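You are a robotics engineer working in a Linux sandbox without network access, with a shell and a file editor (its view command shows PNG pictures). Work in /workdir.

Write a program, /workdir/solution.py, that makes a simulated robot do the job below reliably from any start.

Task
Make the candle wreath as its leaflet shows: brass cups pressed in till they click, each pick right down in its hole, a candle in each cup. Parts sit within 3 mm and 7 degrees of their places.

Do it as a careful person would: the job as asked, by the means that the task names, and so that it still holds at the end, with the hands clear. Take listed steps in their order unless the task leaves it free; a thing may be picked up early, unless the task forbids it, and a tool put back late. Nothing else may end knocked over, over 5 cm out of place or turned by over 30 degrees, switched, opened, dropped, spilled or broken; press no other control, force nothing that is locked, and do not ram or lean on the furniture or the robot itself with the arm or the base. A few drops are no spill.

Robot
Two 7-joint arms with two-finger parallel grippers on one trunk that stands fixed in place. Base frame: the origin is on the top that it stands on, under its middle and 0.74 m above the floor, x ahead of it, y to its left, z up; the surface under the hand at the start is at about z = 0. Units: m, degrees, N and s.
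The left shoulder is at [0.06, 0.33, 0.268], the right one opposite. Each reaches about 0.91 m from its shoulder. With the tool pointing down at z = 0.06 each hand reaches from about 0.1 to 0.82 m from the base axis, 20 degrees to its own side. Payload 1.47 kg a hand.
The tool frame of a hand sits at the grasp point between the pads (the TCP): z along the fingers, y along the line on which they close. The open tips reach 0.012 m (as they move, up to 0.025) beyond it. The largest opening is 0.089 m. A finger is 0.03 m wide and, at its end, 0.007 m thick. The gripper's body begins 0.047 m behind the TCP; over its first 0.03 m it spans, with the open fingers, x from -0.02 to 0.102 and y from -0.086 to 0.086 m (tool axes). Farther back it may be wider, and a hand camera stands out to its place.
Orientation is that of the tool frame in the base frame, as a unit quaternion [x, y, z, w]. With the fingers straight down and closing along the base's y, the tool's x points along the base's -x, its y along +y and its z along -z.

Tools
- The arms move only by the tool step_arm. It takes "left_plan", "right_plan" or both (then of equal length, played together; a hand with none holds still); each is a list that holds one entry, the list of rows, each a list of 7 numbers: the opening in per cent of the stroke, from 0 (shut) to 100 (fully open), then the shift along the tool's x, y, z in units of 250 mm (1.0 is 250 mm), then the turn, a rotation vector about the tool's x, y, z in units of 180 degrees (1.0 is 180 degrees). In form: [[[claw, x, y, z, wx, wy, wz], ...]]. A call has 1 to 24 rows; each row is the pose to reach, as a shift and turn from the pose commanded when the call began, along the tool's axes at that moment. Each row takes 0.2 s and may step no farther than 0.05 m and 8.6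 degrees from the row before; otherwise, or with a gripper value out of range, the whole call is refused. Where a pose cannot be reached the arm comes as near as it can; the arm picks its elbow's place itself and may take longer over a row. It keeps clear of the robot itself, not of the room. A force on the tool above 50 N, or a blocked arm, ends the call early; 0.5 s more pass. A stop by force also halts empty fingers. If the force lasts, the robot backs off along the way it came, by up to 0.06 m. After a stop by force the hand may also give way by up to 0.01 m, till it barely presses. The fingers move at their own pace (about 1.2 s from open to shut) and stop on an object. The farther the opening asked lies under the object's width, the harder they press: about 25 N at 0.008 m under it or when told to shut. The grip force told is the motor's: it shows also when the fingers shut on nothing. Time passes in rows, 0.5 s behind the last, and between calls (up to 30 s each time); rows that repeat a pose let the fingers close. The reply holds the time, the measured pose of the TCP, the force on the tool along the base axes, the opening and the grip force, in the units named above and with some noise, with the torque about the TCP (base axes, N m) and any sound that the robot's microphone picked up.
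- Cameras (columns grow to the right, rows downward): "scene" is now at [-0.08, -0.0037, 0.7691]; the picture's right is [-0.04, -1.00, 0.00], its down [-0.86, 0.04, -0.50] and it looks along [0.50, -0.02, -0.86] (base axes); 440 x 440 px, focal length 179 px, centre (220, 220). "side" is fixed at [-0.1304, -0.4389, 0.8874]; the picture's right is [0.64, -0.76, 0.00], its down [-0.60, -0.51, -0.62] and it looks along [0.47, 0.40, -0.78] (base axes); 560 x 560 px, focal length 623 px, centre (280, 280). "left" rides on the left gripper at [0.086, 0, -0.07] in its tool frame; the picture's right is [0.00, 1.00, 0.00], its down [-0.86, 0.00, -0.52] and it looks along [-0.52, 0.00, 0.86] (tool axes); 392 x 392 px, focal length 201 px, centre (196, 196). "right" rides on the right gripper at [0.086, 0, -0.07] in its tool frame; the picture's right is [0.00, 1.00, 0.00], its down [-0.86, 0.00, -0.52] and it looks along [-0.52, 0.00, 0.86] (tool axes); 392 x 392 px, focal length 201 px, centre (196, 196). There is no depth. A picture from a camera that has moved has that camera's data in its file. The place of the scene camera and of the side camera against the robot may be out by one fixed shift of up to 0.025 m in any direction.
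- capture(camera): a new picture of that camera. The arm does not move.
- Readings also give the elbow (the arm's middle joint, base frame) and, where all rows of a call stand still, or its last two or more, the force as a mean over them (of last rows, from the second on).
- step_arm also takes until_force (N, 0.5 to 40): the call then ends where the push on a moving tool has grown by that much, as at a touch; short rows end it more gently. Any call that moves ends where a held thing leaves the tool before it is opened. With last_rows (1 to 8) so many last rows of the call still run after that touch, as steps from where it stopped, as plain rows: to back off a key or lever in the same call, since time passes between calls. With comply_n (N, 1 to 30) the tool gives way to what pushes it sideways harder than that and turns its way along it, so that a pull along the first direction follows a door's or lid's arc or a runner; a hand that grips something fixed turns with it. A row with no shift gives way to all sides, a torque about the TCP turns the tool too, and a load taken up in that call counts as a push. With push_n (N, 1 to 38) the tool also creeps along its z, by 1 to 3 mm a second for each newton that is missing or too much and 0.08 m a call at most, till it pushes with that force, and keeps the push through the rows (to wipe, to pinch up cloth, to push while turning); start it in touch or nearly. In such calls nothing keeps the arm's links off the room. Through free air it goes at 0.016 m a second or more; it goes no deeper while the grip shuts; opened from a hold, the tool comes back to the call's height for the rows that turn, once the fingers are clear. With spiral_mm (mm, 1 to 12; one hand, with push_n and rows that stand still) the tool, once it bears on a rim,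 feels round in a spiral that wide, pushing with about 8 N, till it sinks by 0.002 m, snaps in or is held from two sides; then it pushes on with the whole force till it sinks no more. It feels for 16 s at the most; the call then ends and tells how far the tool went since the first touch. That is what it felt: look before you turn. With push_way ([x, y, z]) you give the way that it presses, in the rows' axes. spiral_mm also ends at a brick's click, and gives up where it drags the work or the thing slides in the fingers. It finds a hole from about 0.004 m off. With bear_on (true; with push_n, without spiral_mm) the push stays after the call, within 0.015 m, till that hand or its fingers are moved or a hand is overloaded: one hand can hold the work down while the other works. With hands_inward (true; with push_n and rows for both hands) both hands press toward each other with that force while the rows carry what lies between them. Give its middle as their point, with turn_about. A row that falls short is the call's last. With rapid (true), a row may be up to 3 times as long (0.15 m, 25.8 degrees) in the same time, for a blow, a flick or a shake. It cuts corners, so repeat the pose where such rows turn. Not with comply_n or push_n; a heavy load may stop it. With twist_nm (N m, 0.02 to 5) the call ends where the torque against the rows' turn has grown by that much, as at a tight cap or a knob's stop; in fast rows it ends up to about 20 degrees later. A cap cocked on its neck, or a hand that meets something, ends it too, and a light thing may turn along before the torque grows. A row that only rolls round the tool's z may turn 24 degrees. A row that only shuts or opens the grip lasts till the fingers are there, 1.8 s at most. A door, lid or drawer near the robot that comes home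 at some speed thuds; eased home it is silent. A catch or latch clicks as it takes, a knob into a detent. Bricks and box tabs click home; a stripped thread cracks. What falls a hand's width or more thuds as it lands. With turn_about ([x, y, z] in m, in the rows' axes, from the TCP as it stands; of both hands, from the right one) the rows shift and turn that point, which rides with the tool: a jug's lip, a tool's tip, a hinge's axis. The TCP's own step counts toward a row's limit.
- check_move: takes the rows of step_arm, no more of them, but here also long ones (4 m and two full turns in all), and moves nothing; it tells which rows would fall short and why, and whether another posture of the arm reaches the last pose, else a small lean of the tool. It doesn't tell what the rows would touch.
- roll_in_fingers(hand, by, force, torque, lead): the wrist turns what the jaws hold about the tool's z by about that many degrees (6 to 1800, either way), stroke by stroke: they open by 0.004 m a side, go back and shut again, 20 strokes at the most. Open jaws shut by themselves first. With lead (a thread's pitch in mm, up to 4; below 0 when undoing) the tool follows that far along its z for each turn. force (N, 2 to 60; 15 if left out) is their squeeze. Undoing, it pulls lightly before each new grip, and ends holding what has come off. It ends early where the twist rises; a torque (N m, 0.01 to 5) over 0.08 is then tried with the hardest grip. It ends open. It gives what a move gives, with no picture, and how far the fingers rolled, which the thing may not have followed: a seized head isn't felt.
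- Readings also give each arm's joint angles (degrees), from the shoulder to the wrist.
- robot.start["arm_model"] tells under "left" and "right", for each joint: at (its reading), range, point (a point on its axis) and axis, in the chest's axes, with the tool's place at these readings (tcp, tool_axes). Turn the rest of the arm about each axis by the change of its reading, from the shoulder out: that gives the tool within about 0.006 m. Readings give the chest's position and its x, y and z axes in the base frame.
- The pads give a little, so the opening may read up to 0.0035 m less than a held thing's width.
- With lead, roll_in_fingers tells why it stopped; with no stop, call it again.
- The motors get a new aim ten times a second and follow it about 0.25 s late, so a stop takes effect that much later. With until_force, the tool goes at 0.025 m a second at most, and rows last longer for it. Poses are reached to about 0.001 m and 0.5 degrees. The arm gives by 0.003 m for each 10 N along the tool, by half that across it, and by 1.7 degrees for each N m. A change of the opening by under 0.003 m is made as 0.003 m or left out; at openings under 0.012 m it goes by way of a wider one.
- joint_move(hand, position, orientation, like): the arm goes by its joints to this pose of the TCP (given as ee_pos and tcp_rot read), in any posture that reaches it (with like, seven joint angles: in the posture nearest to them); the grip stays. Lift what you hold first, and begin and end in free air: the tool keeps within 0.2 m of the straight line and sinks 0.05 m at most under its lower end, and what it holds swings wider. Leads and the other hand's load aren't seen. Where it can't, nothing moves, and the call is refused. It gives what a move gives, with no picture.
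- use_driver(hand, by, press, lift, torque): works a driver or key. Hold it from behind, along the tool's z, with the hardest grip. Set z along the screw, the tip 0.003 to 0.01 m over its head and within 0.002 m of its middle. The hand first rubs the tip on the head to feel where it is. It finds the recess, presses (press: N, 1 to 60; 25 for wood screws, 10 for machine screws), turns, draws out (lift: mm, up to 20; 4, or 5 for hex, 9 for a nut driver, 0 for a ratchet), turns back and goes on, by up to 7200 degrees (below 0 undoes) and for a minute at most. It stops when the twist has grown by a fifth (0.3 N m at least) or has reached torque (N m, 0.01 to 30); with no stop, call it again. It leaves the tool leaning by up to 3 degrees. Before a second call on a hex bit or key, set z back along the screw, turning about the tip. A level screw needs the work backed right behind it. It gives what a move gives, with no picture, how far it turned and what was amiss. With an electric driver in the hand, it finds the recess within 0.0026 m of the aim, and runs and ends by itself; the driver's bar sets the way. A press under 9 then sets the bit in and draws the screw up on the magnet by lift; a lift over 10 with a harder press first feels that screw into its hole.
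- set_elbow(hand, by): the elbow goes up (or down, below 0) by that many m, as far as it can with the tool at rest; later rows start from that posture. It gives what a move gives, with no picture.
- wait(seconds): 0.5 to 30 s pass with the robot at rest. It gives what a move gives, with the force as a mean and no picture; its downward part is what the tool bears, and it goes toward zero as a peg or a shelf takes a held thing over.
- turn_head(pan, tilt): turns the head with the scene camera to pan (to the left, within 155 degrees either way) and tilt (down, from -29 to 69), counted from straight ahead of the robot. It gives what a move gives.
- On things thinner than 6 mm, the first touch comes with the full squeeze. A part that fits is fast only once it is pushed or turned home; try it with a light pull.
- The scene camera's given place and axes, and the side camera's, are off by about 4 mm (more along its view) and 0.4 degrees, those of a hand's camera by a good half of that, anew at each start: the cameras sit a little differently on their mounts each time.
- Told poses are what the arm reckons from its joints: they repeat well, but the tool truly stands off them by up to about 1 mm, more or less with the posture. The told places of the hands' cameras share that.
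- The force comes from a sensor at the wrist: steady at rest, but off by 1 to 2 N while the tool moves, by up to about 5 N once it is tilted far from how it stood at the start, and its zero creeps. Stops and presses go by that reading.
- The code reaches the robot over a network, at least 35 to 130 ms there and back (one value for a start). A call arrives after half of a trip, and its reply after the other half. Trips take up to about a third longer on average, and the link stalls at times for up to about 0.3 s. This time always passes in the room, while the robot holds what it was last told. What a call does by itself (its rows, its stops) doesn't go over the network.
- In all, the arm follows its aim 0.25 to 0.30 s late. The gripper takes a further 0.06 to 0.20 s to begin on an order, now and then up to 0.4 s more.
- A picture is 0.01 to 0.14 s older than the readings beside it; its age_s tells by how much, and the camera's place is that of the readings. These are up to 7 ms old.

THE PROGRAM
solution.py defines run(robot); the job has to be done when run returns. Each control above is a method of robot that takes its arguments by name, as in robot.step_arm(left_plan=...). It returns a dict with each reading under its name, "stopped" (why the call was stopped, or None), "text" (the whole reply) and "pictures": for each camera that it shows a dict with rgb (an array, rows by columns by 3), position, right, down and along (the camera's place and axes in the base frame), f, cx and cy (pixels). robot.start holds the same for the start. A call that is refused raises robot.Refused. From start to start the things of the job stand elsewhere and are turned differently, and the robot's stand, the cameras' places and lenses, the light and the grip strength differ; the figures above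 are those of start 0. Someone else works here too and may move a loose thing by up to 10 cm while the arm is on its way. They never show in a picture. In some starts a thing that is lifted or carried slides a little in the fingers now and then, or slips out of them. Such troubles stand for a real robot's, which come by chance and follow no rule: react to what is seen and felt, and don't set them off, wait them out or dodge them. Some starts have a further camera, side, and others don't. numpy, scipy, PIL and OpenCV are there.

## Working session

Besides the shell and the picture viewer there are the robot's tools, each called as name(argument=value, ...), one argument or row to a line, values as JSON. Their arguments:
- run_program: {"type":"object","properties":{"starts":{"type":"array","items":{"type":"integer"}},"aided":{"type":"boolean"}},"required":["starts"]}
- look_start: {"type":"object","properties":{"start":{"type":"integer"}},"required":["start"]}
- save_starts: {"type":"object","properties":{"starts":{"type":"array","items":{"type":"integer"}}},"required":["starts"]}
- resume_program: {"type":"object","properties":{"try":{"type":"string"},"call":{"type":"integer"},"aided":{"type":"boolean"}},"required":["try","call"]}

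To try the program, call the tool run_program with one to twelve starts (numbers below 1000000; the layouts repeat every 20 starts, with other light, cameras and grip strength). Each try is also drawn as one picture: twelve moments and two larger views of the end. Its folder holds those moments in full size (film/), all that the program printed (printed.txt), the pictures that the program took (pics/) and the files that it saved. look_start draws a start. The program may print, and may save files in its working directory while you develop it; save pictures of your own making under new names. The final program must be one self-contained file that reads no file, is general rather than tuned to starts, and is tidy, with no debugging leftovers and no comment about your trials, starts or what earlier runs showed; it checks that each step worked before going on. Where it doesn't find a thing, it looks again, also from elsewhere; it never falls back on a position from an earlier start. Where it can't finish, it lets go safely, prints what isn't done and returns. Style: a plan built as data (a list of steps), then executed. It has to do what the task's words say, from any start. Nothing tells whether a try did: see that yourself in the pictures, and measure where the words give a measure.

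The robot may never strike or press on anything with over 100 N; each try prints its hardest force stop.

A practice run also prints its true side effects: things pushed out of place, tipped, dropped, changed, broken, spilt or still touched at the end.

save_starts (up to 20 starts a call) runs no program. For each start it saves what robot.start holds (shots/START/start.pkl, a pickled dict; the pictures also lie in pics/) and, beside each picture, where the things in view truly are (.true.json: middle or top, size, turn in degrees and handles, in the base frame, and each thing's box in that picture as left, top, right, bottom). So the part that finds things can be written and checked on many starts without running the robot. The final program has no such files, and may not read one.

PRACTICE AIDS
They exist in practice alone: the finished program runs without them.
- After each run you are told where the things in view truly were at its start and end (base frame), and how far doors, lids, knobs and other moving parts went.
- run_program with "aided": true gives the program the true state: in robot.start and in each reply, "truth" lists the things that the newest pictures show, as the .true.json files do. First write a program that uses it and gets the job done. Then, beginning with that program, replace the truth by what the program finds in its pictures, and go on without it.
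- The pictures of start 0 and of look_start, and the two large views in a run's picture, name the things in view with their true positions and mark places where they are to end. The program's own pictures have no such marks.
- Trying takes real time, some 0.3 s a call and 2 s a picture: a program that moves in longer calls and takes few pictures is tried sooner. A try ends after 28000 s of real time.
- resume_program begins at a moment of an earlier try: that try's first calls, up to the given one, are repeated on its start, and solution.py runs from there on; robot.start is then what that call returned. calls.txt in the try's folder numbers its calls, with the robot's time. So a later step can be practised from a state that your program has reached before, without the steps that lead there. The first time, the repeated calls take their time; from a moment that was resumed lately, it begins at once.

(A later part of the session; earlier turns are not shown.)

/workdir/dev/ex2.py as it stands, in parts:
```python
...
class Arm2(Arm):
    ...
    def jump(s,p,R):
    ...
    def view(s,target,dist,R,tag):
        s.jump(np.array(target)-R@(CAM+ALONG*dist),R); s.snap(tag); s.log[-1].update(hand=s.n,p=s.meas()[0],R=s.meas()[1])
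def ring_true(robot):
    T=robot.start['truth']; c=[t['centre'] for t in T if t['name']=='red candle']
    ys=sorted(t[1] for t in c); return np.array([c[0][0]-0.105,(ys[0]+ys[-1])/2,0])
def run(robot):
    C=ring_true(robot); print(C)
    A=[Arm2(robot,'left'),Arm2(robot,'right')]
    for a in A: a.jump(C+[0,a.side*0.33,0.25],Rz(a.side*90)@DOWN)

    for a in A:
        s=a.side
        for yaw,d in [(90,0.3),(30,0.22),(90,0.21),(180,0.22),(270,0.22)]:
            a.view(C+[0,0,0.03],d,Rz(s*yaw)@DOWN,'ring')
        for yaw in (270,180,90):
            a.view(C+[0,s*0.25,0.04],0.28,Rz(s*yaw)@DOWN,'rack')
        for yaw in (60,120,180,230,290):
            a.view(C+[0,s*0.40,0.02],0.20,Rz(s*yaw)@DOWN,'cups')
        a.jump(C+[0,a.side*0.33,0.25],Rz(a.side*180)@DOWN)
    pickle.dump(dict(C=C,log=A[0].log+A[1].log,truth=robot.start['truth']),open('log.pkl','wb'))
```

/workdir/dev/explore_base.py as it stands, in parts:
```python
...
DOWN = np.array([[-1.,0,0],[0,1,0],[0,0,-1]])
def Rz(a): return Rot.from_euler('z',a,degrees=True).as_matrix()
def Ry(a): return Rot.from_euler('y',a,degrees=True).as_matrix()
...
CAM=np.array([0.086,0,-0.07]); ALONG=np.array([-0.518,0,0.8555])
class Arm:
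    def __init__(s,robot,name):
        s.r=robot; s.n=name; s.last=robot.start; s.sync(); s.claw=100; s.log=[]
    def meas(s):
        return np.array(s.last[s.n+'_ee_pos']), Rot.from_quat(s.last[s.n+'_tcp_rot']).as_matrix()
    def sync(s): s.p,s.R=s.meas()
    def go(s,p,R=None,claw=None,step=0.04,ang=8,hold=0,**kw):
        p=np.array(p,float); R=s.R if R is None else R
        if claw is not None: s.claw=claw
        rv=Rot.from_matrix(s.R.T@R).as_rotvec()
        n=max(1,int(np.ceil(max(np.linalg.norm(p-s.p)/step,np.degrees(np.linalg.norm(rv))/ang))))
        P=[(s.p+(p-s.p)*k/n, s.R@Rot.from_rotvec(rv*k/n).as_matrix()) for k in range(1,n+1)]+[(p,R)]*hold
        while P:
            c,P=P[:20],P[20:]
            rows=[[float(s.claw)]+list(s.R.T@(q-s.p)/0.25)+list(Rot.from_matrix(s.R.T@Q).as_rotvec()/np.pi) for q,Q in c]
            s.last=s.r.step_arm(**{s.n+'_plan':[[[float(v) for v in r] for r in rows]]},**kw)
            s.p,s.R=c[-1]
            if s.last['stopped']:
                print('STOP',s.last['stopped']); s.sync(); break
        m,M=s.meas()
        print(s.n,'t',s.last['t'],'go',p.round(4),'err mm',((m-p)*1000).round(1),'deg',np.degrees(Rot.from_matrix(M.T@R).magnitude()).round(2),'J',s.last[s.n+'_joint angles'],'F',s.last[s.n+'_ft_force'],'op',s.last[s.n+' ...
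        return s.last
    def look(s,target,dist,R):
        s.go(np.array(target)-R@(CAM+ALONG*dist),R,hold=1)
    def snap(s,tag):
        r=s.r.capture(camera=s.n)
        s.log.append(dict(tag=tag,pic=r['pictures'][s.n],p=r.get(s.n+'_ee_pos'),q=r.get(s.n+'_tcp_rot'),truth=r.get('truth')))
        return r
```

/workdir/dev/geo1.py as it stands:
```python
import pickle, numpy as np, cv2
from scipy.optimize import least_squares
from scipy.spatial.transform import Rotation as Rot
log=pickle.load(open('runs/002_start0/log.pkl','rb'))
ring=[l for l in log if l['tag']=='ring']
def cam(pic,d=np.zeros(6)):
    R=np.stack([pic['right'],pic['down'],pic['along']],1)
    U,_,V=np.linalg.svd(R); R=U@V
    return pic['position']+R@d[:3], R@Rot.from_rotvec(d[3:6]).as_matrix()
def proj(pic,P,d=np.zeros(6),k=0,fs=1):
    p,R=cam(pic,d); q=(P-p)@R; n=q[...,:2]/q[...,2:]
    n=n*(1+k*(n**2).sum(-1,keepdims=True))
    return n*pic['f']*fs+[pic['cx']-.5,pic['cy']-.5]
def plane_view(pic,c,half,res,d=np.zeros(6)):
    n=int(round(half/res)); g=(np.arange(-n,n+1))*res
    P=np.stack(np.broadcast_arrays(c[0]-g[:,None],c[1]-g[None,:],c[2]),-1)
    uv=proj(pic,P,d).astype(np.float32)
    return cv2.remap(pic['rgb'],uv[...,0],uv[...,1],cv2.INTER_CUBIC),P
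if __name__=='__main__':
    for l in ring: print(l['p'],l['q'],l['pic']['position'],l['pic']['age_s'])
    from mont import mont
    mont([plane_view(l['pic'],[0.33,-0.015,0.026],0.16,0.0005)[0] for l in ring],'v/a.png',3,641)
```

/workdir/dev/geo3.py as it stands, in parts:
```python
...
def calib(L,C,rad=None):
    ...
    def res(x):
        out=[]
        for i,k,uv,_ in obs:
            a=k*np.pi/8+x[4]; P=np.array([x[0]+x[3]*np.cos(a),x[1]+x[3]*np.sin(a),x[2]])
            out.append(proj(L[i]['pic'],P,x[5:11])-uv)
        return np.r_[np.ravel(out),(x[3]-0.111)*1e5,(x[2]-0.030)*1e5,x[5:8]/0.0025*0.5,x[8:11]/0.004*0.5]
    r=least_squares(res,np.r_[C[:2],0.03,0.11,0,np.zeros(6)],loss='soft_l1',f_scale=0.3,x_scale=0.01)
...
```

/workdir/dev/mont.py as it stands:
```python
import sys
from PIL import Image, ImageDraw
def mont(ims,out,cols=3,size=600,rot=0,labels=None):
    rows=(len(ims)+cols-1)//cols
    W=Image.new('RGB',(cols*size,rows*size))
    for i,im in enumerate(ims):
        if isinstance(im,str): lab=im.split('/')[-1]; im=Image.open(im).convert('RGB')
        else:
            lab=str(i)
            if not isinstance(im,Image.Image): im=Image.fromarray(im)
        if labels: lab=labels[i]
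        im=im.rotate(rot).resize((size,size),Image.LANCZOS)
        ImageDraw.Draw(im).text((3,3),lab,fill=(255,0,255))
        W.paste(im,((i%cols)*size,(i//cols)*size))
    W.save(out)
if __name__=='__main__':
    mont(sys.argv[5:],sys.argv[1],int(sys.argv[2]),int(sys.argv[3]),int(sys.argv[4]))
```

View /workdir/v/a.png

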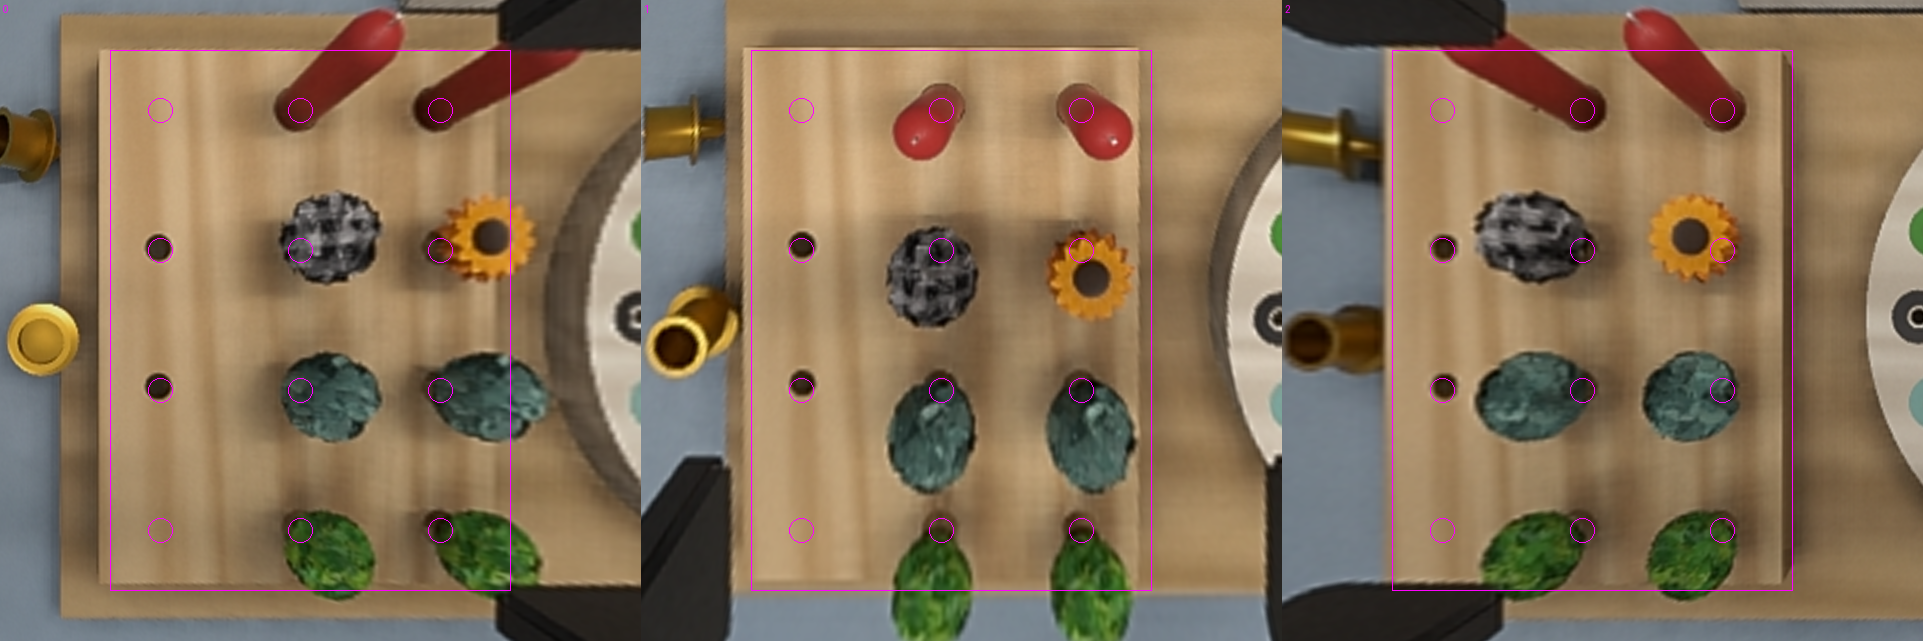

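```bash
cd /workdir; python3 - <<'EOF'
s=open('dev/ex2.py').read()
open('dev/ex_lib.py','w').write(s[:s.index('def run(robot)')])
EOF
sed -i "s/^        print(s.n,'t',s.last\['t'\],'go'.*$/        if s.verbose: print(s.n,'t',s.last['t'],'at',m.round(4),'err',((m-p)*1000).round(1),'F',s.last[s.n+'_ft_force'],'op',s.last[s.n+'_opening'],'g',s.last[s.n+'_grip_force'],[k+':'+str(v) for k,v in s.last.items() if not k.startswith(('left_','right_','chest','head','text','truth','pictures','stopped','t'))])/; s/^class Arm:/class Arm:\n    verbose=True/" dev/explore_base.py
cat > dev/ex3.py <<'EOF'
def extra(r):
    return ' | '.join(l for l in r['text'].split('\n') if not l.startswith(('left_','right_','chest','head','t:')))
def run(robot):
    C=ring_true(robot)
    L,R=A=[Arm2(robot,'left'),Arm2(robot,'right')]
    for a in A: a.jump(C+[0,a.side*0.33,0.25],Rz(a.side*90)@DOWN)
    Q=Rz(90)@DOWN
    for yaw,d in [(90,0.3),(30,0.22),(180,0.22),(270,0.22)]:
        L.view(C+[0,0,0.03],d,Rz(yaw)@DOWN,'ring')
    L.jump(C+[0,0.1,0.15],Q)
    for c in (75,50,25,0):
        L.go(L.p,claw=c,hold=5); L.snap('open')
    for name,xy,z in [('ring',[0,0.127],0.03),('board',[0,0],0.008),('rack',[-0.1,0.35],0.028),('table',[-0.1,0.46],0)]:
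        print(name)
        L.verbose=False
        L.go(C+[*xy,0.15]); L.go(C+[*xy,z+0.032]); L.verbose=True
        L.go(C+[*xy,z+0.015],step=0.001,until_force=3); print(extra(L.last))
        L.verbose=False; L.go(C+[*xy,0.15]); L.verbose=True
    def hole(k): return C+[0.111*np.cos(k*np.pi/8),0.111*np.sin(k*np.pi/8),0]
    for name,src,zg,op,k,zend in [('cup',[-0.035,0.35],0.058,55,6,0.060),('box',[-0.105,0.21],0.074,62,7,0.076),('sun',[0.035,0.21],0.076,62,8,0.078),('candle',[0.105,0.21],0.105,45,6,0.13)]:
        print('=====',name)
        Q=Rz(k*22.5-90)@DOWN
        L.verbose=False
        L.jump(C+[*src,0.16],Q); L.go(L.p,claw=op,hold=1); L.snap(name)
        L.verbose=True
        L.go(C+[*src,zg],step=0.02,hold=1); L.snap(name)
        L.go(L.p,claw=0); L.go(L.p,hold=2); L.snap(name)
        L.go(C+[*src,zg+0.03],step=0.005); L.go(C+[*src,0.17]); 
        L.go(hole(k)+[0,0,0.17]); L.snap(name)
        R.view(L.p+[0,0,-0.035],0.2,Rz(-270)@Ry(-40)@DOWN,name) if False else None
        L.go(hole(k)+[0,0,zend+0.028],hold=1); L.snap(name)
        for i in range(12):
            L.go(L.p+[0,0,-0.003],step=0.001,hold=2)
            if abs(L.last['left_ft_force'][2])>14: break
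        print(extra(L.last))
        p=L.p.copy()
        L.go(L.p,hold=8,push_n=28); print(extra(L.last)); L.sync(); L.snap(name)
        L.go(L.p,claw=op); L.snap(name)
        L.go(hole(k)+[0,0,0.17]); L.snap(name)
    pickle.dump(dict(C=C,log=A[0].log+A[1].log),open('log.pkl','wb'))
    print('\n'*3000)
EOF
cat dev/explore_base.py dev/kin.py dev/ex_lib.py dev/ex3.py > solution.py
```

```text
(no output)
```

run_program(
  starts=[0],
  aided=true,
)

```text
start 0: the program ran to its end; ended at 220 s after 159 calls; force stops 0; side effects: none; picture: runs/005_start0/film.png
truly, at the start (base frame, m): red candle middle [0.435, -0.295, 0.055], turned -90.0 degrees; boxwood pick middle [0.225, -0.295, 0.045], turned -90.0 degrees; sunflower pick middle [0.365, -0.225, 0.039], turned -90.0 degrees; eucalyptus pick middle [0.295, -0.295, 0.045], turned -90.0 degrees; red candle middle [0.435, -0.225, 0.055], turned -90.0 degrees; boxwood pick middle [0.225, -0.225, 0.045], turned -90.0 degrees; check pompom pick middle [0.365, -0.295, 0.045], turned -90.0 degrees; eucalyptus pick middle [0.295, -0.225, 0.045], turned -90.0 degrees; red candle middle [0.435, 0.265, 0.055], turned -90.0 degrees; boxwood pick middle [0.225, 0.265, 0.045], turned -90.0 degrees; sunflower pick middle [0.365, 0.195, 0.039], turned -90.0 degrees; eucalyptus pick middle [0.295, 0.265, 0.045], turned -90.0 degrees; red candle middle [0.435, 0.195, 0.055], turned -90.0 degrees; boxwood pick middle [0.225, 0.195, 0.045], turned -90.0 degrees; check pompom pick middle [0.365, 0.265, 0.045], turned -90.0 degrees; eucalyptus pick middle [0.295, 0.195, 0.045], turned -90.0 degrees
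truly, at the end (base frame, m): red candle middle [0.435, -0.295, 0.055], turned -90.0 degrees; boxwood pick middle [0.225, -0.295, 0.045], turned -90.0 degrees; sunflower pick middle [0.365, -0.225, 0.039], turned -90.0 degrees; eucalyptus pick middle [0.295, -0.295, 0.045], turned -90.0 degrees; red candle middle [0.435, -0.225, 0.055], turned -90.0 degrees; boxwood pick middle [0.225, -0.225, 0.045], turned -90.0 degrees; check pompom pick middle [0.365, -0.295, 0.045], turned -90.0 degrees; eucalyptus pick middle [0.295, -0.225, 0.045], turned -90.0 degrees; red candle middle [0.435, 0.265, 0.055], turned -90.0 degrees; boxwood pick middle [0.225, 0.265, 0.045], turned -90.0 degrees; sunflower pick middle [0.219, -0.015, 0.043], turned -91.0 degrees; eucalyptus pick middle [0.295, 0.265, 0.045], turned -90.0 degrees; red candle middle [0.252, 0.063, 0.085], turned -79.0 degrees; boxwood pick middle [0.228, 0.027, 0.049], turned -96.0 degrees; check pompom pick middle [0.365, 0.265, 0.045], turned -90.0 degrees; eucalyptus pick middle [0.295, 0.195, 0.045], turned -90.0 degrees
```

```bash
cd /workdir; grep -v '^$' runs/005_start0/printed.txt | cut -c1-330
```

```text
left t 23.1 at [0.3301 0.0852 0.1494] err [ 0.1  0.2 -0.6] F [-0.3, 0.0, 0.0] op 0.0668 g 0.1 ["left joints allow a turn about the tool's z of:[130.0, -230.0]"]
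left t 25.4 at [0.33   0.0851 0.1504] err [0.  0.1 0.4] F [0.0, -0.2, 0.1] op 0.0448 g 0.0 ["left joints allow a turn about the tool's z of:[130.0, -230.0]"]
left t 27.7 at [0.33   0.0851 0.1503] err [0.  0.1 0.3] F [-0.1, -0.2, 0.0] op 0.022 g 0.1 ["left joints allow a turn about the tool's z of:[130.0, -230.0]"]
left t 30.0 at [0.33   0.085  0.1503] err [ 0.  -0.   0.3] F [0.0, -0.1, 0.1] op 0.0 g 20.0 ["left joints allow a turn about the tool's z of:[130.0, -230.0]"]
ring
STOP stopped in row 6 (left hand): the force on the tool changed by as much as was asked; the commanded pose now lies on the row's line, as far along as the tool got
left t 33.9 at [0.3298 0.1122 0.0571] err [-0.2  0.2 12.1] F [-0.2, -0.2, 0.4] op 0.0 g 20.3 ["left joints allow a turn about the tool's z of:[120.0, -220.0]"]
left joints allow a turn about the tool's z of: [120.0, -220.0] | stopped in row 6 (left hand): the force on the tool changed by as much as was asked; the commanded pose now lies on the row's line, as far along as the tool got
board
STOP stopped in row 9 (left hand): the force on the tool changed by as much as was asked; the commanded pose now lies on the row's line, as far along as the tool got
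left t 40.2 at [ 0.3305 -0.0151  0.0335] err [ 0.5 -0.1 10.5] F [-0.2, -0.2, 0.5] op 0.0 g 20.5 ["left joints allow a turn about the tool's z of:[180.0, -260.0]"]
left joints allow a turn about the tool's z of: [180.0, -260.0] | stopped in row 9 (left hand): the force on the tool changed by as much as was asked; the commanded pose now lies on the row's line, as far along as the tool got
rack
STOP stopped in row 10 (left hand): the force on the tool changed by as much as was asked; the commanded pose now lies on the row's line, as far along as the tool got
left t 48.0 at [0.2304 0.3343 0.0533] err [ 0.4 -0.7 10.3] F [-0.1, -0.2, 0.4] op 0.0 g 20.6 ["left joints allow a turn about the tool's z of:[60.0, -220.0]"]
left joints allow a turn about the tool's z of: [60.0, -220.0] | stopped in row 10 (left hand): the force on the tool changed by as much as was asked; the commanded pose now lies on the row's line, as far along as the tool got
table
STOP stopped in row 10 (left hand): the force on the tool changed by as much as was asked; the commanded pose now lies on the row's line, as far along as the tool got
left t 55.2 at [0.2299 0.4454 0.0247] err [-0.1  0.4  9.7] F [-0.3, -0.3, 0.5] op 0.0 g 20.7 ["left joints allow a turn about the tool's z of:[100.0, -250.0]"]
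left joints allow a turn about the tool's z of: [100.0, -250.0] | stopped in row 10 (left hand): the force on the tool changed by as much as was asked; the commanded pose now lies on the row's line, as far along as the tool got
===== cup
left t 63.4 at [0.2948 0.3358 0.0579] err [-0.2  0.8 -0.1] F [-0.1, 0.0, -0.1] op 0.0484 g 0.2 ["left joints allow a turn about the tool's z of:[80.0, -200.0]"]
left t 64.9 at [0.2948 0.3357 0.058 ] err [-0.2  0.7  0. ] F [-0.1, -0.4, 0.4] op 0.0293 g 24.8 ["left joints allow a turn about the tool's z of:[80.0, -200.0]"]
left t 66.1 at [0.2947 0.3357 0.058 ] err [-0.3  0.7  0. ] F [0.1, -0.4, 0.3] op 0.0293 g 25.2 ["left joints allow a turn about the tool's z of:[80.0, -200.0]"]
left t 68.0 at [0.2944 0.3357 0.0877] err [-0.6  0.7 -0.3] F [-0.2, 0.0, -0.6] op 0.0293 g 25.0 ["left joints allow a turn about the tool's z of:[80.0, -250.0]"]
left t 69.2 at [0.2948 0.3355 0.1697] err [-0.2  0.5 -0.3] F [-0.2, -0.1, -0.8] op 0.0293 g 24.8 ["left joints allow a turn about the tool's z of:[100.0, -240.0]"]
left t 71.2 at [0.2514 0.0637 0.1698] err [-0.1  0.2 -0.2] F [-0.1, 0.1, -0.4] op 0.0293 g 24.9 ["left joints allow a turn about the tool's z of:[90.0, -290.0]"]
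left t 72.7 at [0.251  0.0639 0.0881] err [-0.5  0.4  0.1] F [-0.3, -0.1, -0.4] op 0.0293 g 24.7 ["left joints allow a turn about the tool's z of:[90.0, -300.0]"]
left t 74.6 at [0.2515 0.0642 0.0848] err [-0.   0.7 -0.2] F [-0.1, 0.1, -0.6] op 0.0293 g 25.5 ["left joints allow a turn about the tool's z of:[90.0, -300.0]"]
left t 76.5 at [0.2518 0.0637 0.0819] err [ 0.3  0.2 -0.1] F [-0.3, 0.0, -0.6] op 0.0293 g 25.4 ["left joints allow a turn about the tool's z of:[90.0, -300.0]"]
left t 78.3 at [0.2516 0.0642 0.0791] err [0.1 0.7 0.1] F [-0.1, 0.1, -0.5] op 0.0293 g 24.4 ["left joints allow a turn about the tool's z of:[90.0, -300.0]"]
left t 80.1 at [0.2517 0.064  0.076 ] err [0.2 0.5 0. ] F [-0.2, 0.2, -0.6] op 0.0293 g 25.2 ["left joints allow a turn about the tool's z of:[90.0, -300.0]"]
left t 81.9 at [0.2519 0.0638 0.0722] err [ 0.4  0.3 -0.8] F [-0.2, 0.0, -0.5] op 0.0293 g 25.2 ["left joints allow a turn about the tool's z of:[90.0, -300.0]"]
left t 83.7 at [0.2517 0.0638 0.0698] err [ 0.2  0.3 -0.2] F [-0.1, 0.1, -0.5] op 0.0293 g 24.7 ["left joints allow a turn about the tool's z of:[90.0, -300.0]"]
left t 85.5 at [0.2519 0.0641 0.0665] err [ 0.4  0.6 -0.5] F [-0.2, 0.0, -0.6] op 0.0293 g 24.7 ["left joints allow a turn about the tool's z of:[90.0, -300.0]"]
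left t 87.4 at [0.2516 0.0641 0.0636] err [ 0.1  0.6 -0.4] F [-0.3, -0.1, -0.5] op 0.0293 g 25.5 ["left joints allow a turn about the tool's z of:[90.0, -300.0]"]
left t 89.2 at [0.2521 0.0636 0.0631] err [0.6 0.1 2.1] F [-1.5, 2.1, 6.2] op 0.0293 g 24.6 ["left joints allow a turn about the tool's z of:[90.0, -300.0]"]
left t 91.0 at [0.2516 0.0638 0.0616] err [0.1 0.3 3.6] F [-4.0, 5.1, 12.9] op 0.0293 g 25.0 ["left joints allow a turn about the tool's z of:[90.0, -300.0]", 'heard:snap']
left t 92.8 at [0.2516 0.0637 0.0615] err [0.1 0.2 6.5] F [-6.7, 8.7, 22.2] op 0.0293 g 24.9 ["left joints allow a turn about the tool's z of:[90.0, -300.0]"]
left joints allow a turn about the tool's z of: [90.0, -300.0]
left t 95.3 at [0.2517 0.0637 0.0613] err [0.2 0.2 6.3] F [-7.6, 10.2, 25.6] op 0.0293 g 24.8 ["left joints allow a turn about the tool's z of:[90.0, -300.0]"]
left joints allow a turn about the tool's z of: [90.0, -300.0]
left t 97.4 at [0.2516 0.0638 0.0613] err [-0.1  0.1  0. ] F [-0.1, -0.1, 0.0] op 0.0489 g 0.1 ["left joints allow a turn about the tool's z of:[90.0, -300.0]"]
left t 98.7 at [0.2508 0.0639 0.1616] err [-0.7  0.4 -8.4] F [0.0, 0.0, -0.1] op 0.0489 g 0.1 ["left joints allow a turn about the tool's z of:[90.0, -300.0]"]
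===== box
left t 103.4 at [0.2247 0.1956 0.0736] err [-0.3  0.6 -0.4] F [-0.3, 0.0, -0.2] op 0.0547 g 0.0 ["left joints allow a turn about the tool's z of:[150.0, -150.0]"]
left t 105.4 at [0.2247 0.1956 0.0735] err [-0.3  0.6 -0.5] F [-0.2, 0.2, 0.0] op 0.0364 g 23.7 ["left joints allow a turn about the tool's z of:[150.0, -150.0]"]
left t 106.7 at [0.2247 0.1956 0.0735] err [-0.3  0.6 -0.5] F [-0.3, 0.0, -0.1] op 0.0364 g 23.9 ["left joints allow a turn about the tool's z of:[150.0, -150.0]"]
left t 108.8 at [0.2247 0.1956 0.1042] err [-0.3  0.6  0.2] F [-0.1, 0.2, -0.3] op 0.0364 g 24.2 ["left joints allow a turn about the tool's z of:[150.0, -190.0]"]
left t 109.8 at [0.2247 0.1955 0.1698] err [-0.3  0.5 -0.2] F [-0.2, 0.1, -0.3] op 0.0364 g 24.3 ["left joints allow a turn about the tool's z of:[170.0, -240.0]"]
left t 111.5 at [0.2267 0.0272 0.1701] err [-0.7 -0.3  0.1] F [-0.2, 0.2, 0.0] op 0.0364 g 23.9 ["left joints allow a turn about the tool's z of:[130.0, -280.0]"]
left t 112.7 at [0.2265 0.0277 0.1035] err [-0.9  0.2 -0.5] F [-0.2, 0.0, -0.2] op 0.0364 g 24.1 ["left joints allow a turn about the tool's z of:[120.0, -270.0]"]
left t 114.6 at [0.2277 0.0277 0.1004] err [ 0.3  0.2 -0.6] F [-0.3, 0.2, -0.1] op 0.0364 g 24.2 ["left joints allow a turn about the tool's z of:[120.0, -270.0]"]
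left t 116.5 at [0.2278 0.0275 0.0981] err [0.4 0.  0.1] F [-0.2, 0.0, -0.2] op 0.0364 g 24.2 ["left joints allow a turn about the tool's z of:[120.0, -270.0]"]
left t 118.4 at [0.2275 0.0278 0.0948] err [ 0.1  0.3 -0.2] F [-0.2, 0.2, -0.2] op 0.0364 g 24.2 ["left joints allow a turn about the tool's z of:[120.0, -270.0]"]
left t 120.2 at [0.2275 0.0279 0.0918] err [ 0.1  0.4 -0.2] F [-0.3, 0.1, -0.3] op 0.0364 g 24.2 ["left joints allow a turn about the tool's z of:[120.0, -270.0]"]
left t 122.0 at [0.2273 0.0277 0.0888] err [-0.1  0.2 -0.2] F [-0.3, 0.0, -0.1] op 0.0364 g 24.3 ["left joints allow a turn about the tool's z of:[120.0, -270.0]"]
left t 123.8 at [0.2275 0.0279 0.0853] err [ 0.1  0.4 -0.7] F [-0.3, -0.1, -0.2] op 0.0364 g 24.4 ["left joints allow a turn about the tool's z of:[120.0, -270.0]"]
left t 125.7 at [0.2273 0.0276 0.0823] err [-0.1  0.1 -0.7] F [-0.4, 0.0, 0.0] op 0.0364 g 24.1 ["left joints allow a turn about the tool's z of:[120.0, -270.0]"]
left t 127.5 at [0.2273 0.0279 0.0804] err [-0.1  0.4  0.4] F [-0.2, 0.1, -0.2] op 0.0364 g 24.2 ["left joints allow a turn about the tool's z of:[120.0, -270.0]"]
left t 129.3 at [0.2274 0.0273 0.0775] err [-0.  -0.2  0.5] F [-0.2, 0.2, 1.0] op 0.0364 g 24.2 ["left joints allow a turn about the tool's z of:[120.0, -270.0]"]
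left t 131.1 at [0.2275 0.0272 0.0774] err [ 0.1 -0.3  3.4] F [-1.9, 2.8, 8.2] op 0.0364 g 24.2 ["left joints allow a turn about the tool's z of:[120.0, -270.0]"]
left t 133.0 at [0.2276 0.0271 0.0774] err [ 0.2 -0.4  6.4] F [-3.9, 4.2, 15.2] op 0.0364 g 24.6 ["left joints allow a turn about the tool's z of:[120.0, -230.0]"]
left joints allow a turn about the tool's z of: [120.0, -230.0]
left t 135.4 at [0.2278 0.0258 0.0654] err [ 0.4 -1.7 -5.6] F [-6.3, 4.6, 21.5] op 0.0356 g 23.0 ["left joints allow a turn about the tool's z of:[120.0, -230.0]"]
left joints allow a turn about the tool's z of: [120.0, -230.0]
left t 137.5 at [0.2277 0.0263 0.0653] err [-0.1  0.5 -0.1] F [-0.2, 0.1, 0.1] op 0.0552 g 0.1 ["left joints allow a turn about the tool's z of:[120.0, -230.0]"]
left t 139.0 at [0.2271 0.0296 0.1612] err [-0.3  2.1 -8.8] F [-0.3, 0.2, -0.2] op 0.0552 g 0.1 ["left joints allow a turn about the tool's z of:[130.0, -270.0]"]
===== sun
left t 143.5 at [0.3646 0.1952 0.0754] err [-0.4  0.2 -0.6] F [-0.2, 0.1, -0.2] op 0.0552 g 0.1 ["left joints allow a turn about the tool's z of:[110.0, -250.0]"]
left t 145.0 at [0.3648 0.1951 0.0758] err [-0.2  0.1 -0.2] F [-0.5, 0.1, 0.4] op 0.0388 g 24.8 ["left joints allow a turn about the tool's z of:[110.0, -250.0]"]
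left t 146.2 at [0.3648 0.1951 0.0758] err [-0.2  0.1 -0.2] F [-0.4, 0.1, 0.4] op 0.0388 g 25.1 ["left joints allow a turn about the tool's z of:[110.0, -250.0]"]
left t 148.1 at [0.3645 0.1954 0.106 ] err [-0.5  0.4  0. ] F [-0.4, 0.1, -0.3] op 0.0388 g 25.0 ["left joints allow a turn about the tool's z of:[150.0, -280.0]"]
left t 149.1 at [0.3643 0.1954 0.1695] err [-0.7  0.4 -0.5] F [-0.2, 0.2, -0.3] op 0.0388 g 24.6 ["left joints allow a turn about the tool's z of:[160.0, -280.0]"]
left t 151.2 at [ 0.2184 -0.0153  0.1695] err [-0.6 -0.3 -0.5] F [-0.3, 0.2, -0.2] op 0.0388 g 25.0 ["left joints allow a turn about the tool's z of:[150.0, -240.0]"]
left t 152.4 at [ 0.2187 -0.0145  0.1058] err [-0.3  0.5 -0.2] F [-0.3, 0.3, -0.2] op 0.0388 g 24.5 ["left joints allow a turn about the tool's z of:[150.0, -240.0]"]
left t 154.3 at [ 0.2187 -0.0147  0.1028] err [-0.3  0.3 -0.2] F [-0.2, 0.1, -0.2] op 0.0388 g 25.3 ["left joints allow a turn about the tool's z of:[150.0, -240.0]"]
left t 156.2 at [ 0.2187 -0.0143  0.0995] err [-0.3  0.7 -0.5] F [-0.3, 0.0, -0.2] op 0.0388 g 24.4 ["left joints allow a turn about the tool's z of:[150.0, -240.0]"]
left t 158.0 at [ 0.2188 -0.0147  0.0974] err [-0.2  0.3  0.4] F [-0.3, 0.0, -0.1] op 0.0388 g 24.8 ["left joints allow a turn about the tool's z of:[150.0, -200.0]"]
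left t 159.8 at [ 0.2189 -0.0149  0.0944] err [-0.1  0.1  0.4] F [-0.4, 0.1, 0.1] op 0.0388 g 24.6 ["left joints allow a turn about the tool's z of:[150.0, -200.0]"]
left t 161.6 at [ 0.2189 -0.0148  0.0912] err [-0.1  0.2  0.2] F [-0.3, 0.0, -0.1] op 0.0388 g 24.7 ["left joints allow a turn about the tool's z of:[150.0, -200.0]"]
left t 163.4 at [ 0.2185 -0.0148  0.0878] err [-0.5  0.2 -0.2] F [-0.3, 0.3, -0.2] op 0.0388 g 24.0 ["left joints allow a turn about the tool's z of:[150.0, -200.0]"]
left t 165.3 at [ 0.2188 -0.0149  0.0847] err [-0.2  0.1 -0.3] F [-0.1, 0.1, -0.2] op 0.0388 g 24.6 ["left joints allow a turn about the tool's z of:[150.0, -200.0]"]
left t 167.1 at [ 0.2188 -0.0148  0.0814] err [-0.2  0.2 -0.6] F [-0.2, 0.1, -0.1] op 0.0388 g 24.8 ["left joints allow a turn about the tool's z of:[150.0, -200.0]"]
left t 168.9 at [ 0.219 -0.015  0.08 ] err [-0. -0.  1.] F [-0.1, 0.0, 1.6] op 0.0388 g 24.3 ["left joints allow a turn about the tool's z of:[150.0, -200.0]"]
left t 170.7 at [ 0.2192 -0.0153  0.0799] err [ 0.2 -0.3  3.9] F [-2.1, 1.7, 9.6] op 0.0388 g 25.1 ["left joints allow a turn about the tool's z of:[150.0, -200.0]"]
left t 172.6 at [ 0.2198 -0.0173  0.0798] err [ 0.8 -2.3  6.8] F [-3.5, 2.9, 16.1] op 0.0388 g 25.4 ["left joints allow a turn about the tool's z of:[150.0, -200.0]"]
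left joints allow a turn about the tool's z of: [150.0, -200.0]
left t 175.0 at [ 0.2215 -0.019   0.0687] err [ 2.5 -4.  -4.3] F [-1.9, 1.7, 22.2] op 0.0384 g 24.1 ["left joints allow a turn about the tool's z of:[150.0, -200.0]"]
left joints allow a turn about the tool's z of: [150.0, -200.0]
left t 177.1 at [ 0.2216 -0.0183  0.0684] err [ 0.1  0.7 -0.3] F [-0.2, 0.4, 0.1] op 0.0547 g 0.0 ["left joints allow a turn about the tool's z of:[150.0, -200.0]"]
left t 178.4 at [ 0.2168 -0.0122  0.1593] err [ -2.2   2.8 -10.7] F [0.0, 0.1, -0.2] op 0.0547 g 0.0 ["left joints allow a turn about the tool's z of:[150.0, -240.0]"]
===== candle
left t 184.7 at [0.4346 0.1943 0.1046] err [-0.4 -0.7 -0.4] F [-0.3, 0.0, -0.1] op 0.0396 g 0.1 ["left joints allow a turn about the tool's z of:[60.0, -290.0]"]
left t 186.2 at [0.4346 0.1943 0.1047] err [-0.4 -0.7 -0.3] F [-0.4, 0.1, 0.1] op 0.022 g 25.0 ["left joints allow a turn about the tool's z of:[60.0, -290.0]"]
left t 187.4 at [0.4346 0.1943 0.1047] err [-0.4 -0.7 -0.3] F [-0.2, 0.0, 0.0] op 0.022 g 25.2 ["left joints allow a turn about the tool's z of:[60.0, -290.0]"]
left t 189.5 at [0.4348 0.1946 0.1353] err [-0.2 -0.4  0.3] F [-0.2, 0.0, -0.6] op 0.022 g 25.0 ["left joints allow a turn about the tool's z of:[60.0, -290.0]"]
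left t 190.3 at [0.435  0.1948 0.1701] err [ 0.  -0.2  0.1] F [-0.2, 0.2, -0.4] op 0.022 g 25.1 ["left joints allow a turn about the tool's z of:[60.0, -290.0]"]
left t 192.9 at [0.2519 0.0632 0.1698] err [ 0.4 -0.3 -0.2] F [0.0, 0.0, -0.6] op 0.022 g 25.1 ["left joints allow a turn about the tool's z of:[150.0, -300.0]"]
left t 194.0 at [0.2515 0.0636 0.1583] err [-0.   0.1  0.3] F [-0.2, 0.1, -0.4] op 0.022 g 24.6 ["left joints allow a turn about the tool's z of:[100.0, -300.0]"]
left t 195.9 at [0.2524 0.0637 0.1549] err [ 0.9  0.2 -0.1] F [-0.2, 0.1, -0.4] op 0.022 g 25.1 ["left joints allow a turn about the tool's z of:[100.0, -300.0]"]
left t 197.7 at [0.2523 0.0639 0.1526] err [0.8 0.4 0.6] F [-0.2, -0.1, -0.4] op 0.022 g 25.1 ["left joints allow a turn about the tool's z of:[100.0, -300.0]"]
left t 199.6 at [0.2525 0.0637 0.1495] err [1.  0.2 0.5] F [-0.4, -0.2, -0.1] op 0.0216 g 25.4 ["left joints allow a turn about the tool's z of:[100.0, -300.0]"]
left t 201.4 at [0.252  0.0637 0.1462] err [0.5 0.2 0.2] F [-0.3, 0.1, -0.5] op 0.0216 g 25.2 ["left joints allow a turn about the tool's z of:[100.0, -300.0]"]
left t 203.2 at [0.2519 0.0635 0.1428] err [ 0.4  0.  -0.2] F [-0.1, 0.1, -0.7] op 0.0216 g 24.5 ["left joints allow a turn about the tool's z of:[100.0, -300.0]"]
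left t 205.0 at [0.2521 0.0634 0.1402] err [ 0.6 -0.1  0.2] F [-0.3, 0.0, -0.5] op 0.0216 g 24.9 ["left joints allow a turn about the tool's z of:[100.0, -300.0]"]
left t 206.8 at [0.2519 0.0634 0.1368] err [ 0.4 -0.1 -0.2] F [-0.2, 0.1, -0.3] op 0.0216 g 24.6 ["left joints allow a turn about the tool's z of:[100.0, -300.0]"]
left t 208.7 at [0.2521 0.0631 0.1344] err [ 0.6 -0.4  0.4] F [-0.4, 0.2, 1.5] op 0.0216 g 24.8 ["left joints allow a turn about the tool's z of:[100.0, -300.0]"]
left t 210.5 at [0.2523 0.0631 0.1343] err [ 0.8 -0.4  3.3] F [-2.0, 0.5, 6.7] op 0.0216 g 24.6 ["left joints allow a turn about the tool's z of:[100.0, -300.0]"]
left t 212.3 at [0.2528 0.0627 0.1342] err [ 1.3 -0.8  6.2] F [-3.7, 2.0, 13.2] op 0.0216 g 24.9 ["left joints allow a turn about the tool's z of:[100.0, -300.0]"]
left t 214.1 at [0.2532 0.0618 0.134 ] err [ 1.7 -1.7  9. ] F [-4.0, 2.8, 19.0] op 0.0216 g 24.8 ["left joints allow a turn about the tool's z of:[100.0, -300.0]"]
left joints allow a turn about the tool's z of: [100.0, -300.0]
left t 216.5 at [0.2532 0.062  0.1259] err [ 1.7 -1.5  0.9] F [-6.5, 5.2, 24.8] op 0.022 g 24.5 ["left joints allow a turn about the tool's z of:[90.0, -300.0]"]
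left joints allow a turn about the tool's z of: [90.0, -300.0]
left t 218.7 at [0.253  0.0628 0.1262] err [-0.2  0.8  0.3] F [-0.1, 0.0, -0.2] op 0.0396 g 0.1 ["left joints allow a turn about the tool's z of:[100.0, -300.0]"]
left t 220.0 at [0.25   0.065  0.1589] err [ -1.5   1.5 -11.1] F [-0.2, -0.1, -0.1] op 0.0396 g 0.0 ["left joints allow a turn about the tool's z of:[140.0, -300.0]"]
```

```bash
cd /workdir; cat > dev/t4.py <<'EOF'
import pickle,sys
from mont import mont
D=pickle.load(open('runs/005_start0/log.pkl','rb'))
ims=[]
for tag in ('cup','box','sun','candle'):
    L=[l for l in D['log'] if l['tag']==tag]
    ims+=[L[i]['pic']['rgb'][90:330,76:316] for i in (0,1,3,4,7)]
mont(ims,'v/a.png',5,384,180)
EOF
python3 dev/t4.py
```

```text
(no output)
```

View /workdir/v/a.png

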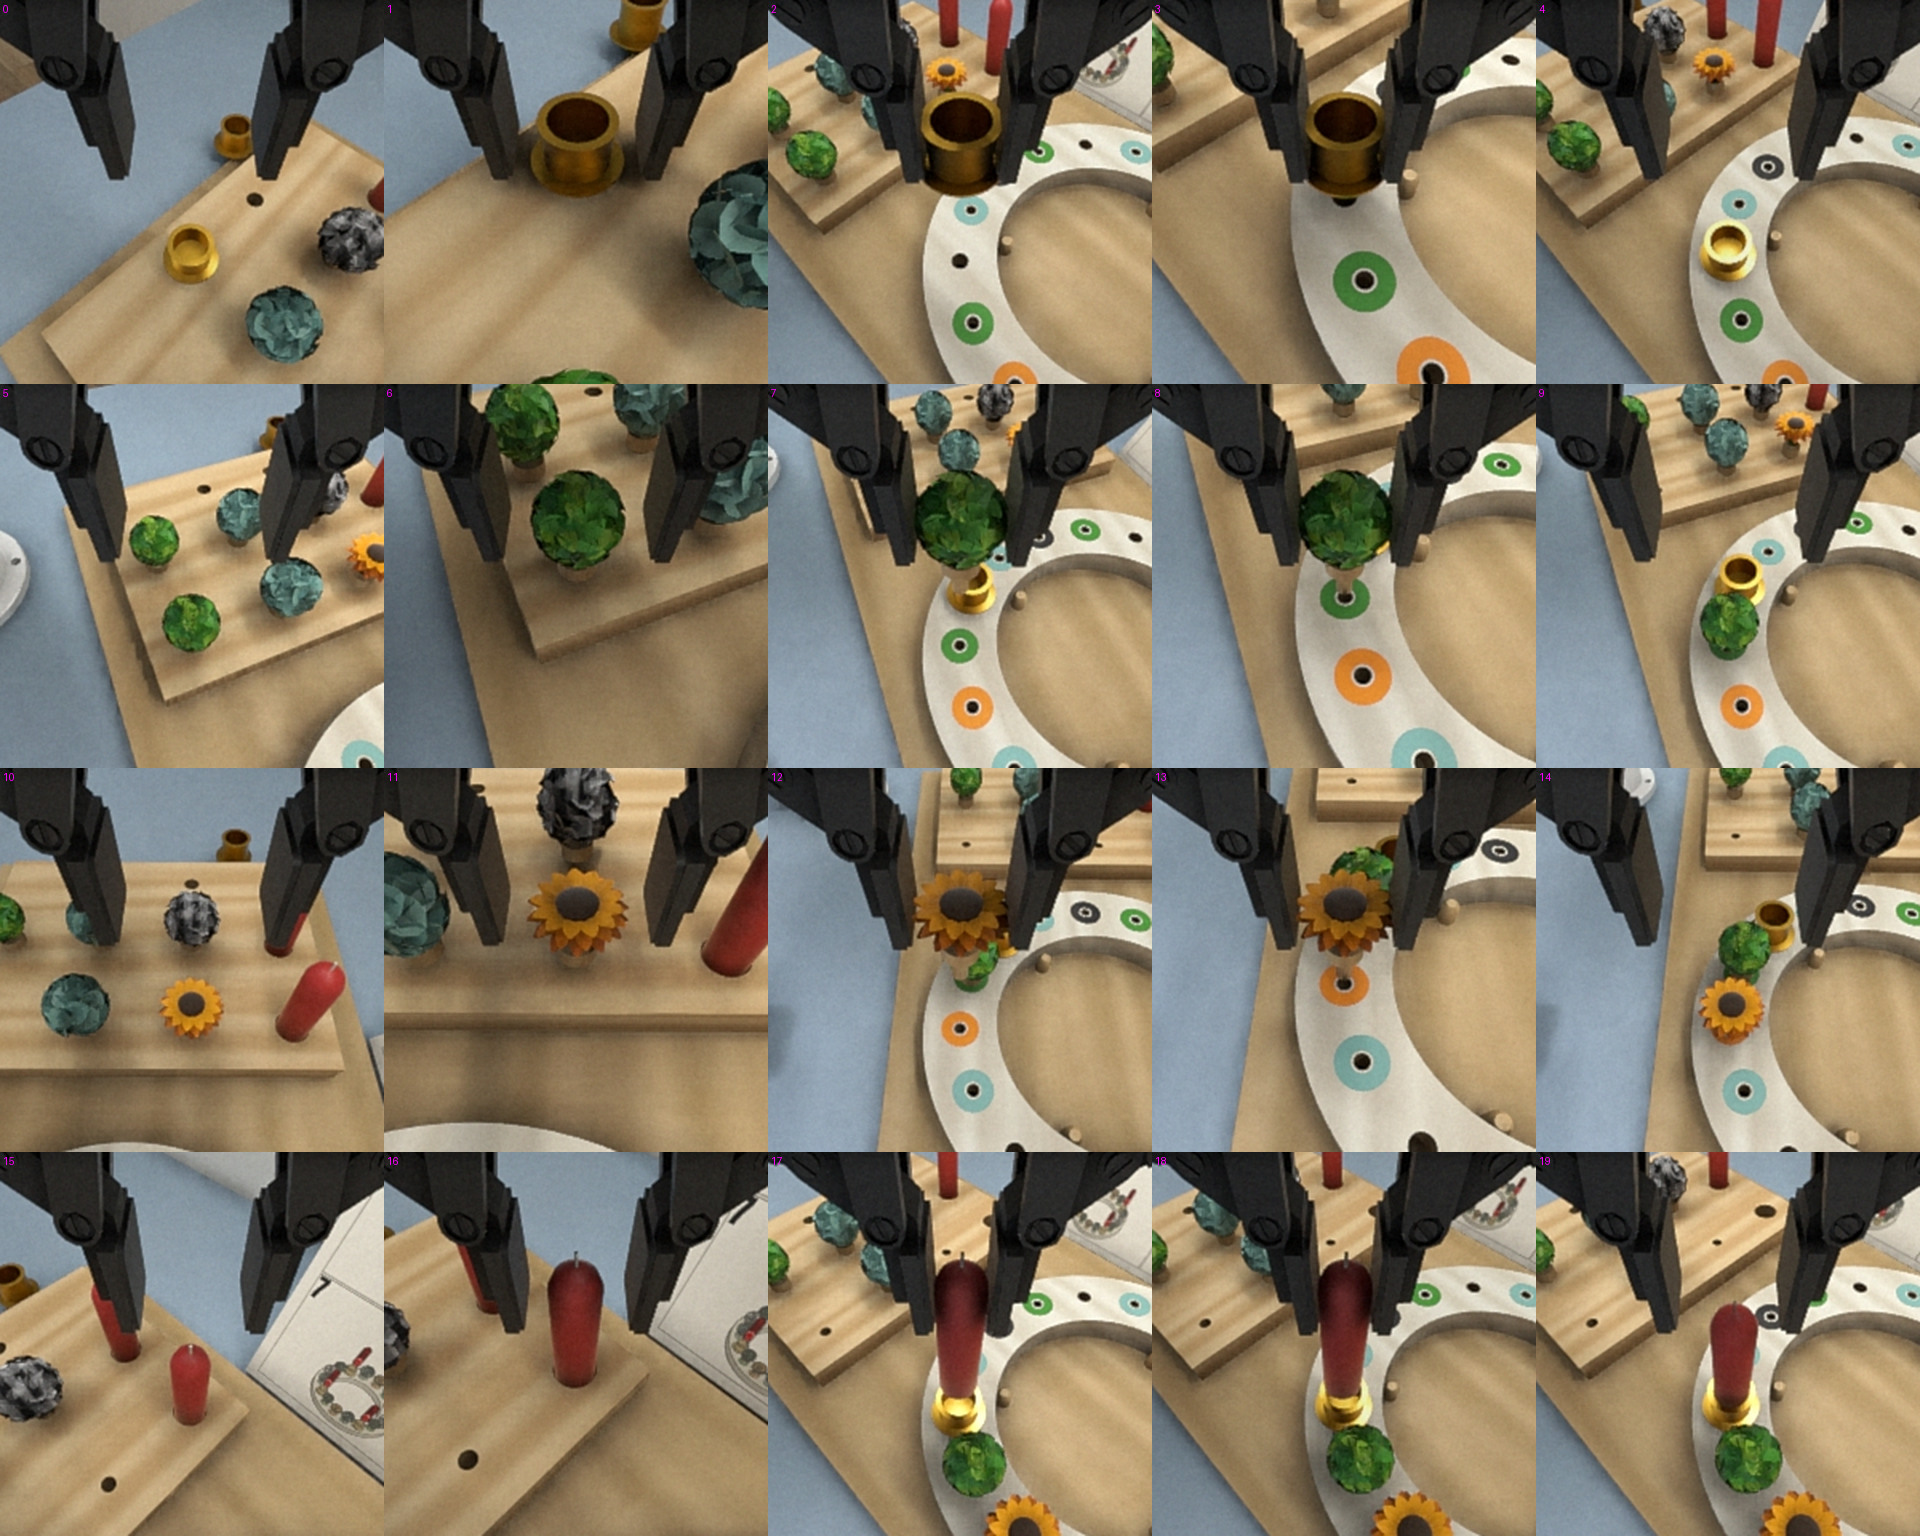

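```bash
cd /workdir; sed -i 's/(x\[2\]-0.030)/(x[2]-0.032)/; s/C+\[0,0,0.03\]/C+[0,0,0.032]/' dev/geo3.py; python3 dev/geo3.py >/dev/null
cat > dev/t5.py <<'EOF'
from geo3 import *
from mont import mont
def overlay(pic,d,c,a,prof,half=45,sc=10):
    a=np.array(a,float); a/=np.linalg.norm(a); u=np.cross(a,[0.3,0.9,0.1]); u/=np.linalg.norm(u); v=np.cross(a,u)
    m=np.round(proj(pic,c+a*np.mean([p[0] for p in prof]),d)).astype(int)
    im=cv2.getRectSubPix(pic['rgb'],(2*half+1,2*half+1),(float(m[0]),float(m[1])))
    im=(255*(im/255.)**0.7).astype(np.uint8)
    im=cv2.resize(im,None,fx=sc,fy=sc,interpolation=cv2.INTER_CUBIC)
    th=np.linspace(0,2*np.pi,40)[:,None]
    for h,r in prof:
        uv=(proj(pic,c+a*h+r*(np.cos(th)*u+np.sin(th)*v),d)-m+half+.5)*sc
        for p in uv: cv2.circle(im,(int(p[0]),int(p[1])),2,(255,0,255),-1)
    return im
if __name__=='__main__':
    D=pickle.load(open('runs/005_start0/log.pkl','rb')); C=D['C']
    r,obs=calib([l for l in D['log'] if l['tag']=='ring'],C); x=r.x; d=x[5:]; print((x[:3]-C)*1e3,d*1e3)
    O=np.r_[x[:2],0]
    g=lambda t:[l['pic'] for l in D['log'] if l['tag']==t]
    cup=[(0,0.02),(0.002,0.02),(0.002,0.015),(0.025,0.015),(0.025,0.0115)]
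    ims=[overlay(g('cup')[1],d,O+[-0.035,0.35,0.028],[0,0,1],cup),overlay(g('cup')[0],d,O+[-0.035,0.35,0.028],[0,0,1],cup,25,18)]
    pick=[(-0.017,0.002),(0,0.0035),(0,0.008),(0.006,0.008),(0.0315,0.0185)]
    k=7; H=O+[0.111*np.cos(k*np.pi/8),0.111*np.sin(k*np.pi/8),0]
    ims+=[overlay(g('box')[3],d,H+[0,0,0.028+0.17-0.0735],[0,0,1],pick),overlay(g('box')[1],d,O+[-0.105,0.21,0.028],[0,0,1],pick)]
    sun=[(0,0.008),(0.03,0.0195),(0.036,0.008)]
    ims+=[overlay(g('sun')[1],d,O+[0.035,0.21,0.028],[0,0,1],sun)]
    ims+=[overlay(g('candle')[1],d,O+[0.105,0.21,0.009],[0,0,1],[(0.019,0.011),(0.074,0.011),(0.086,0.002),(0.092,0.001)],55,8)]
    mont(ims,'v/a.png',3,600,180)
EOF
python3 dev/t5.py
```

```text
[ 1.   -0.26 32.  ] [ 0.72  0.88 -7.21  3.39 -2.05 -3.77]
```

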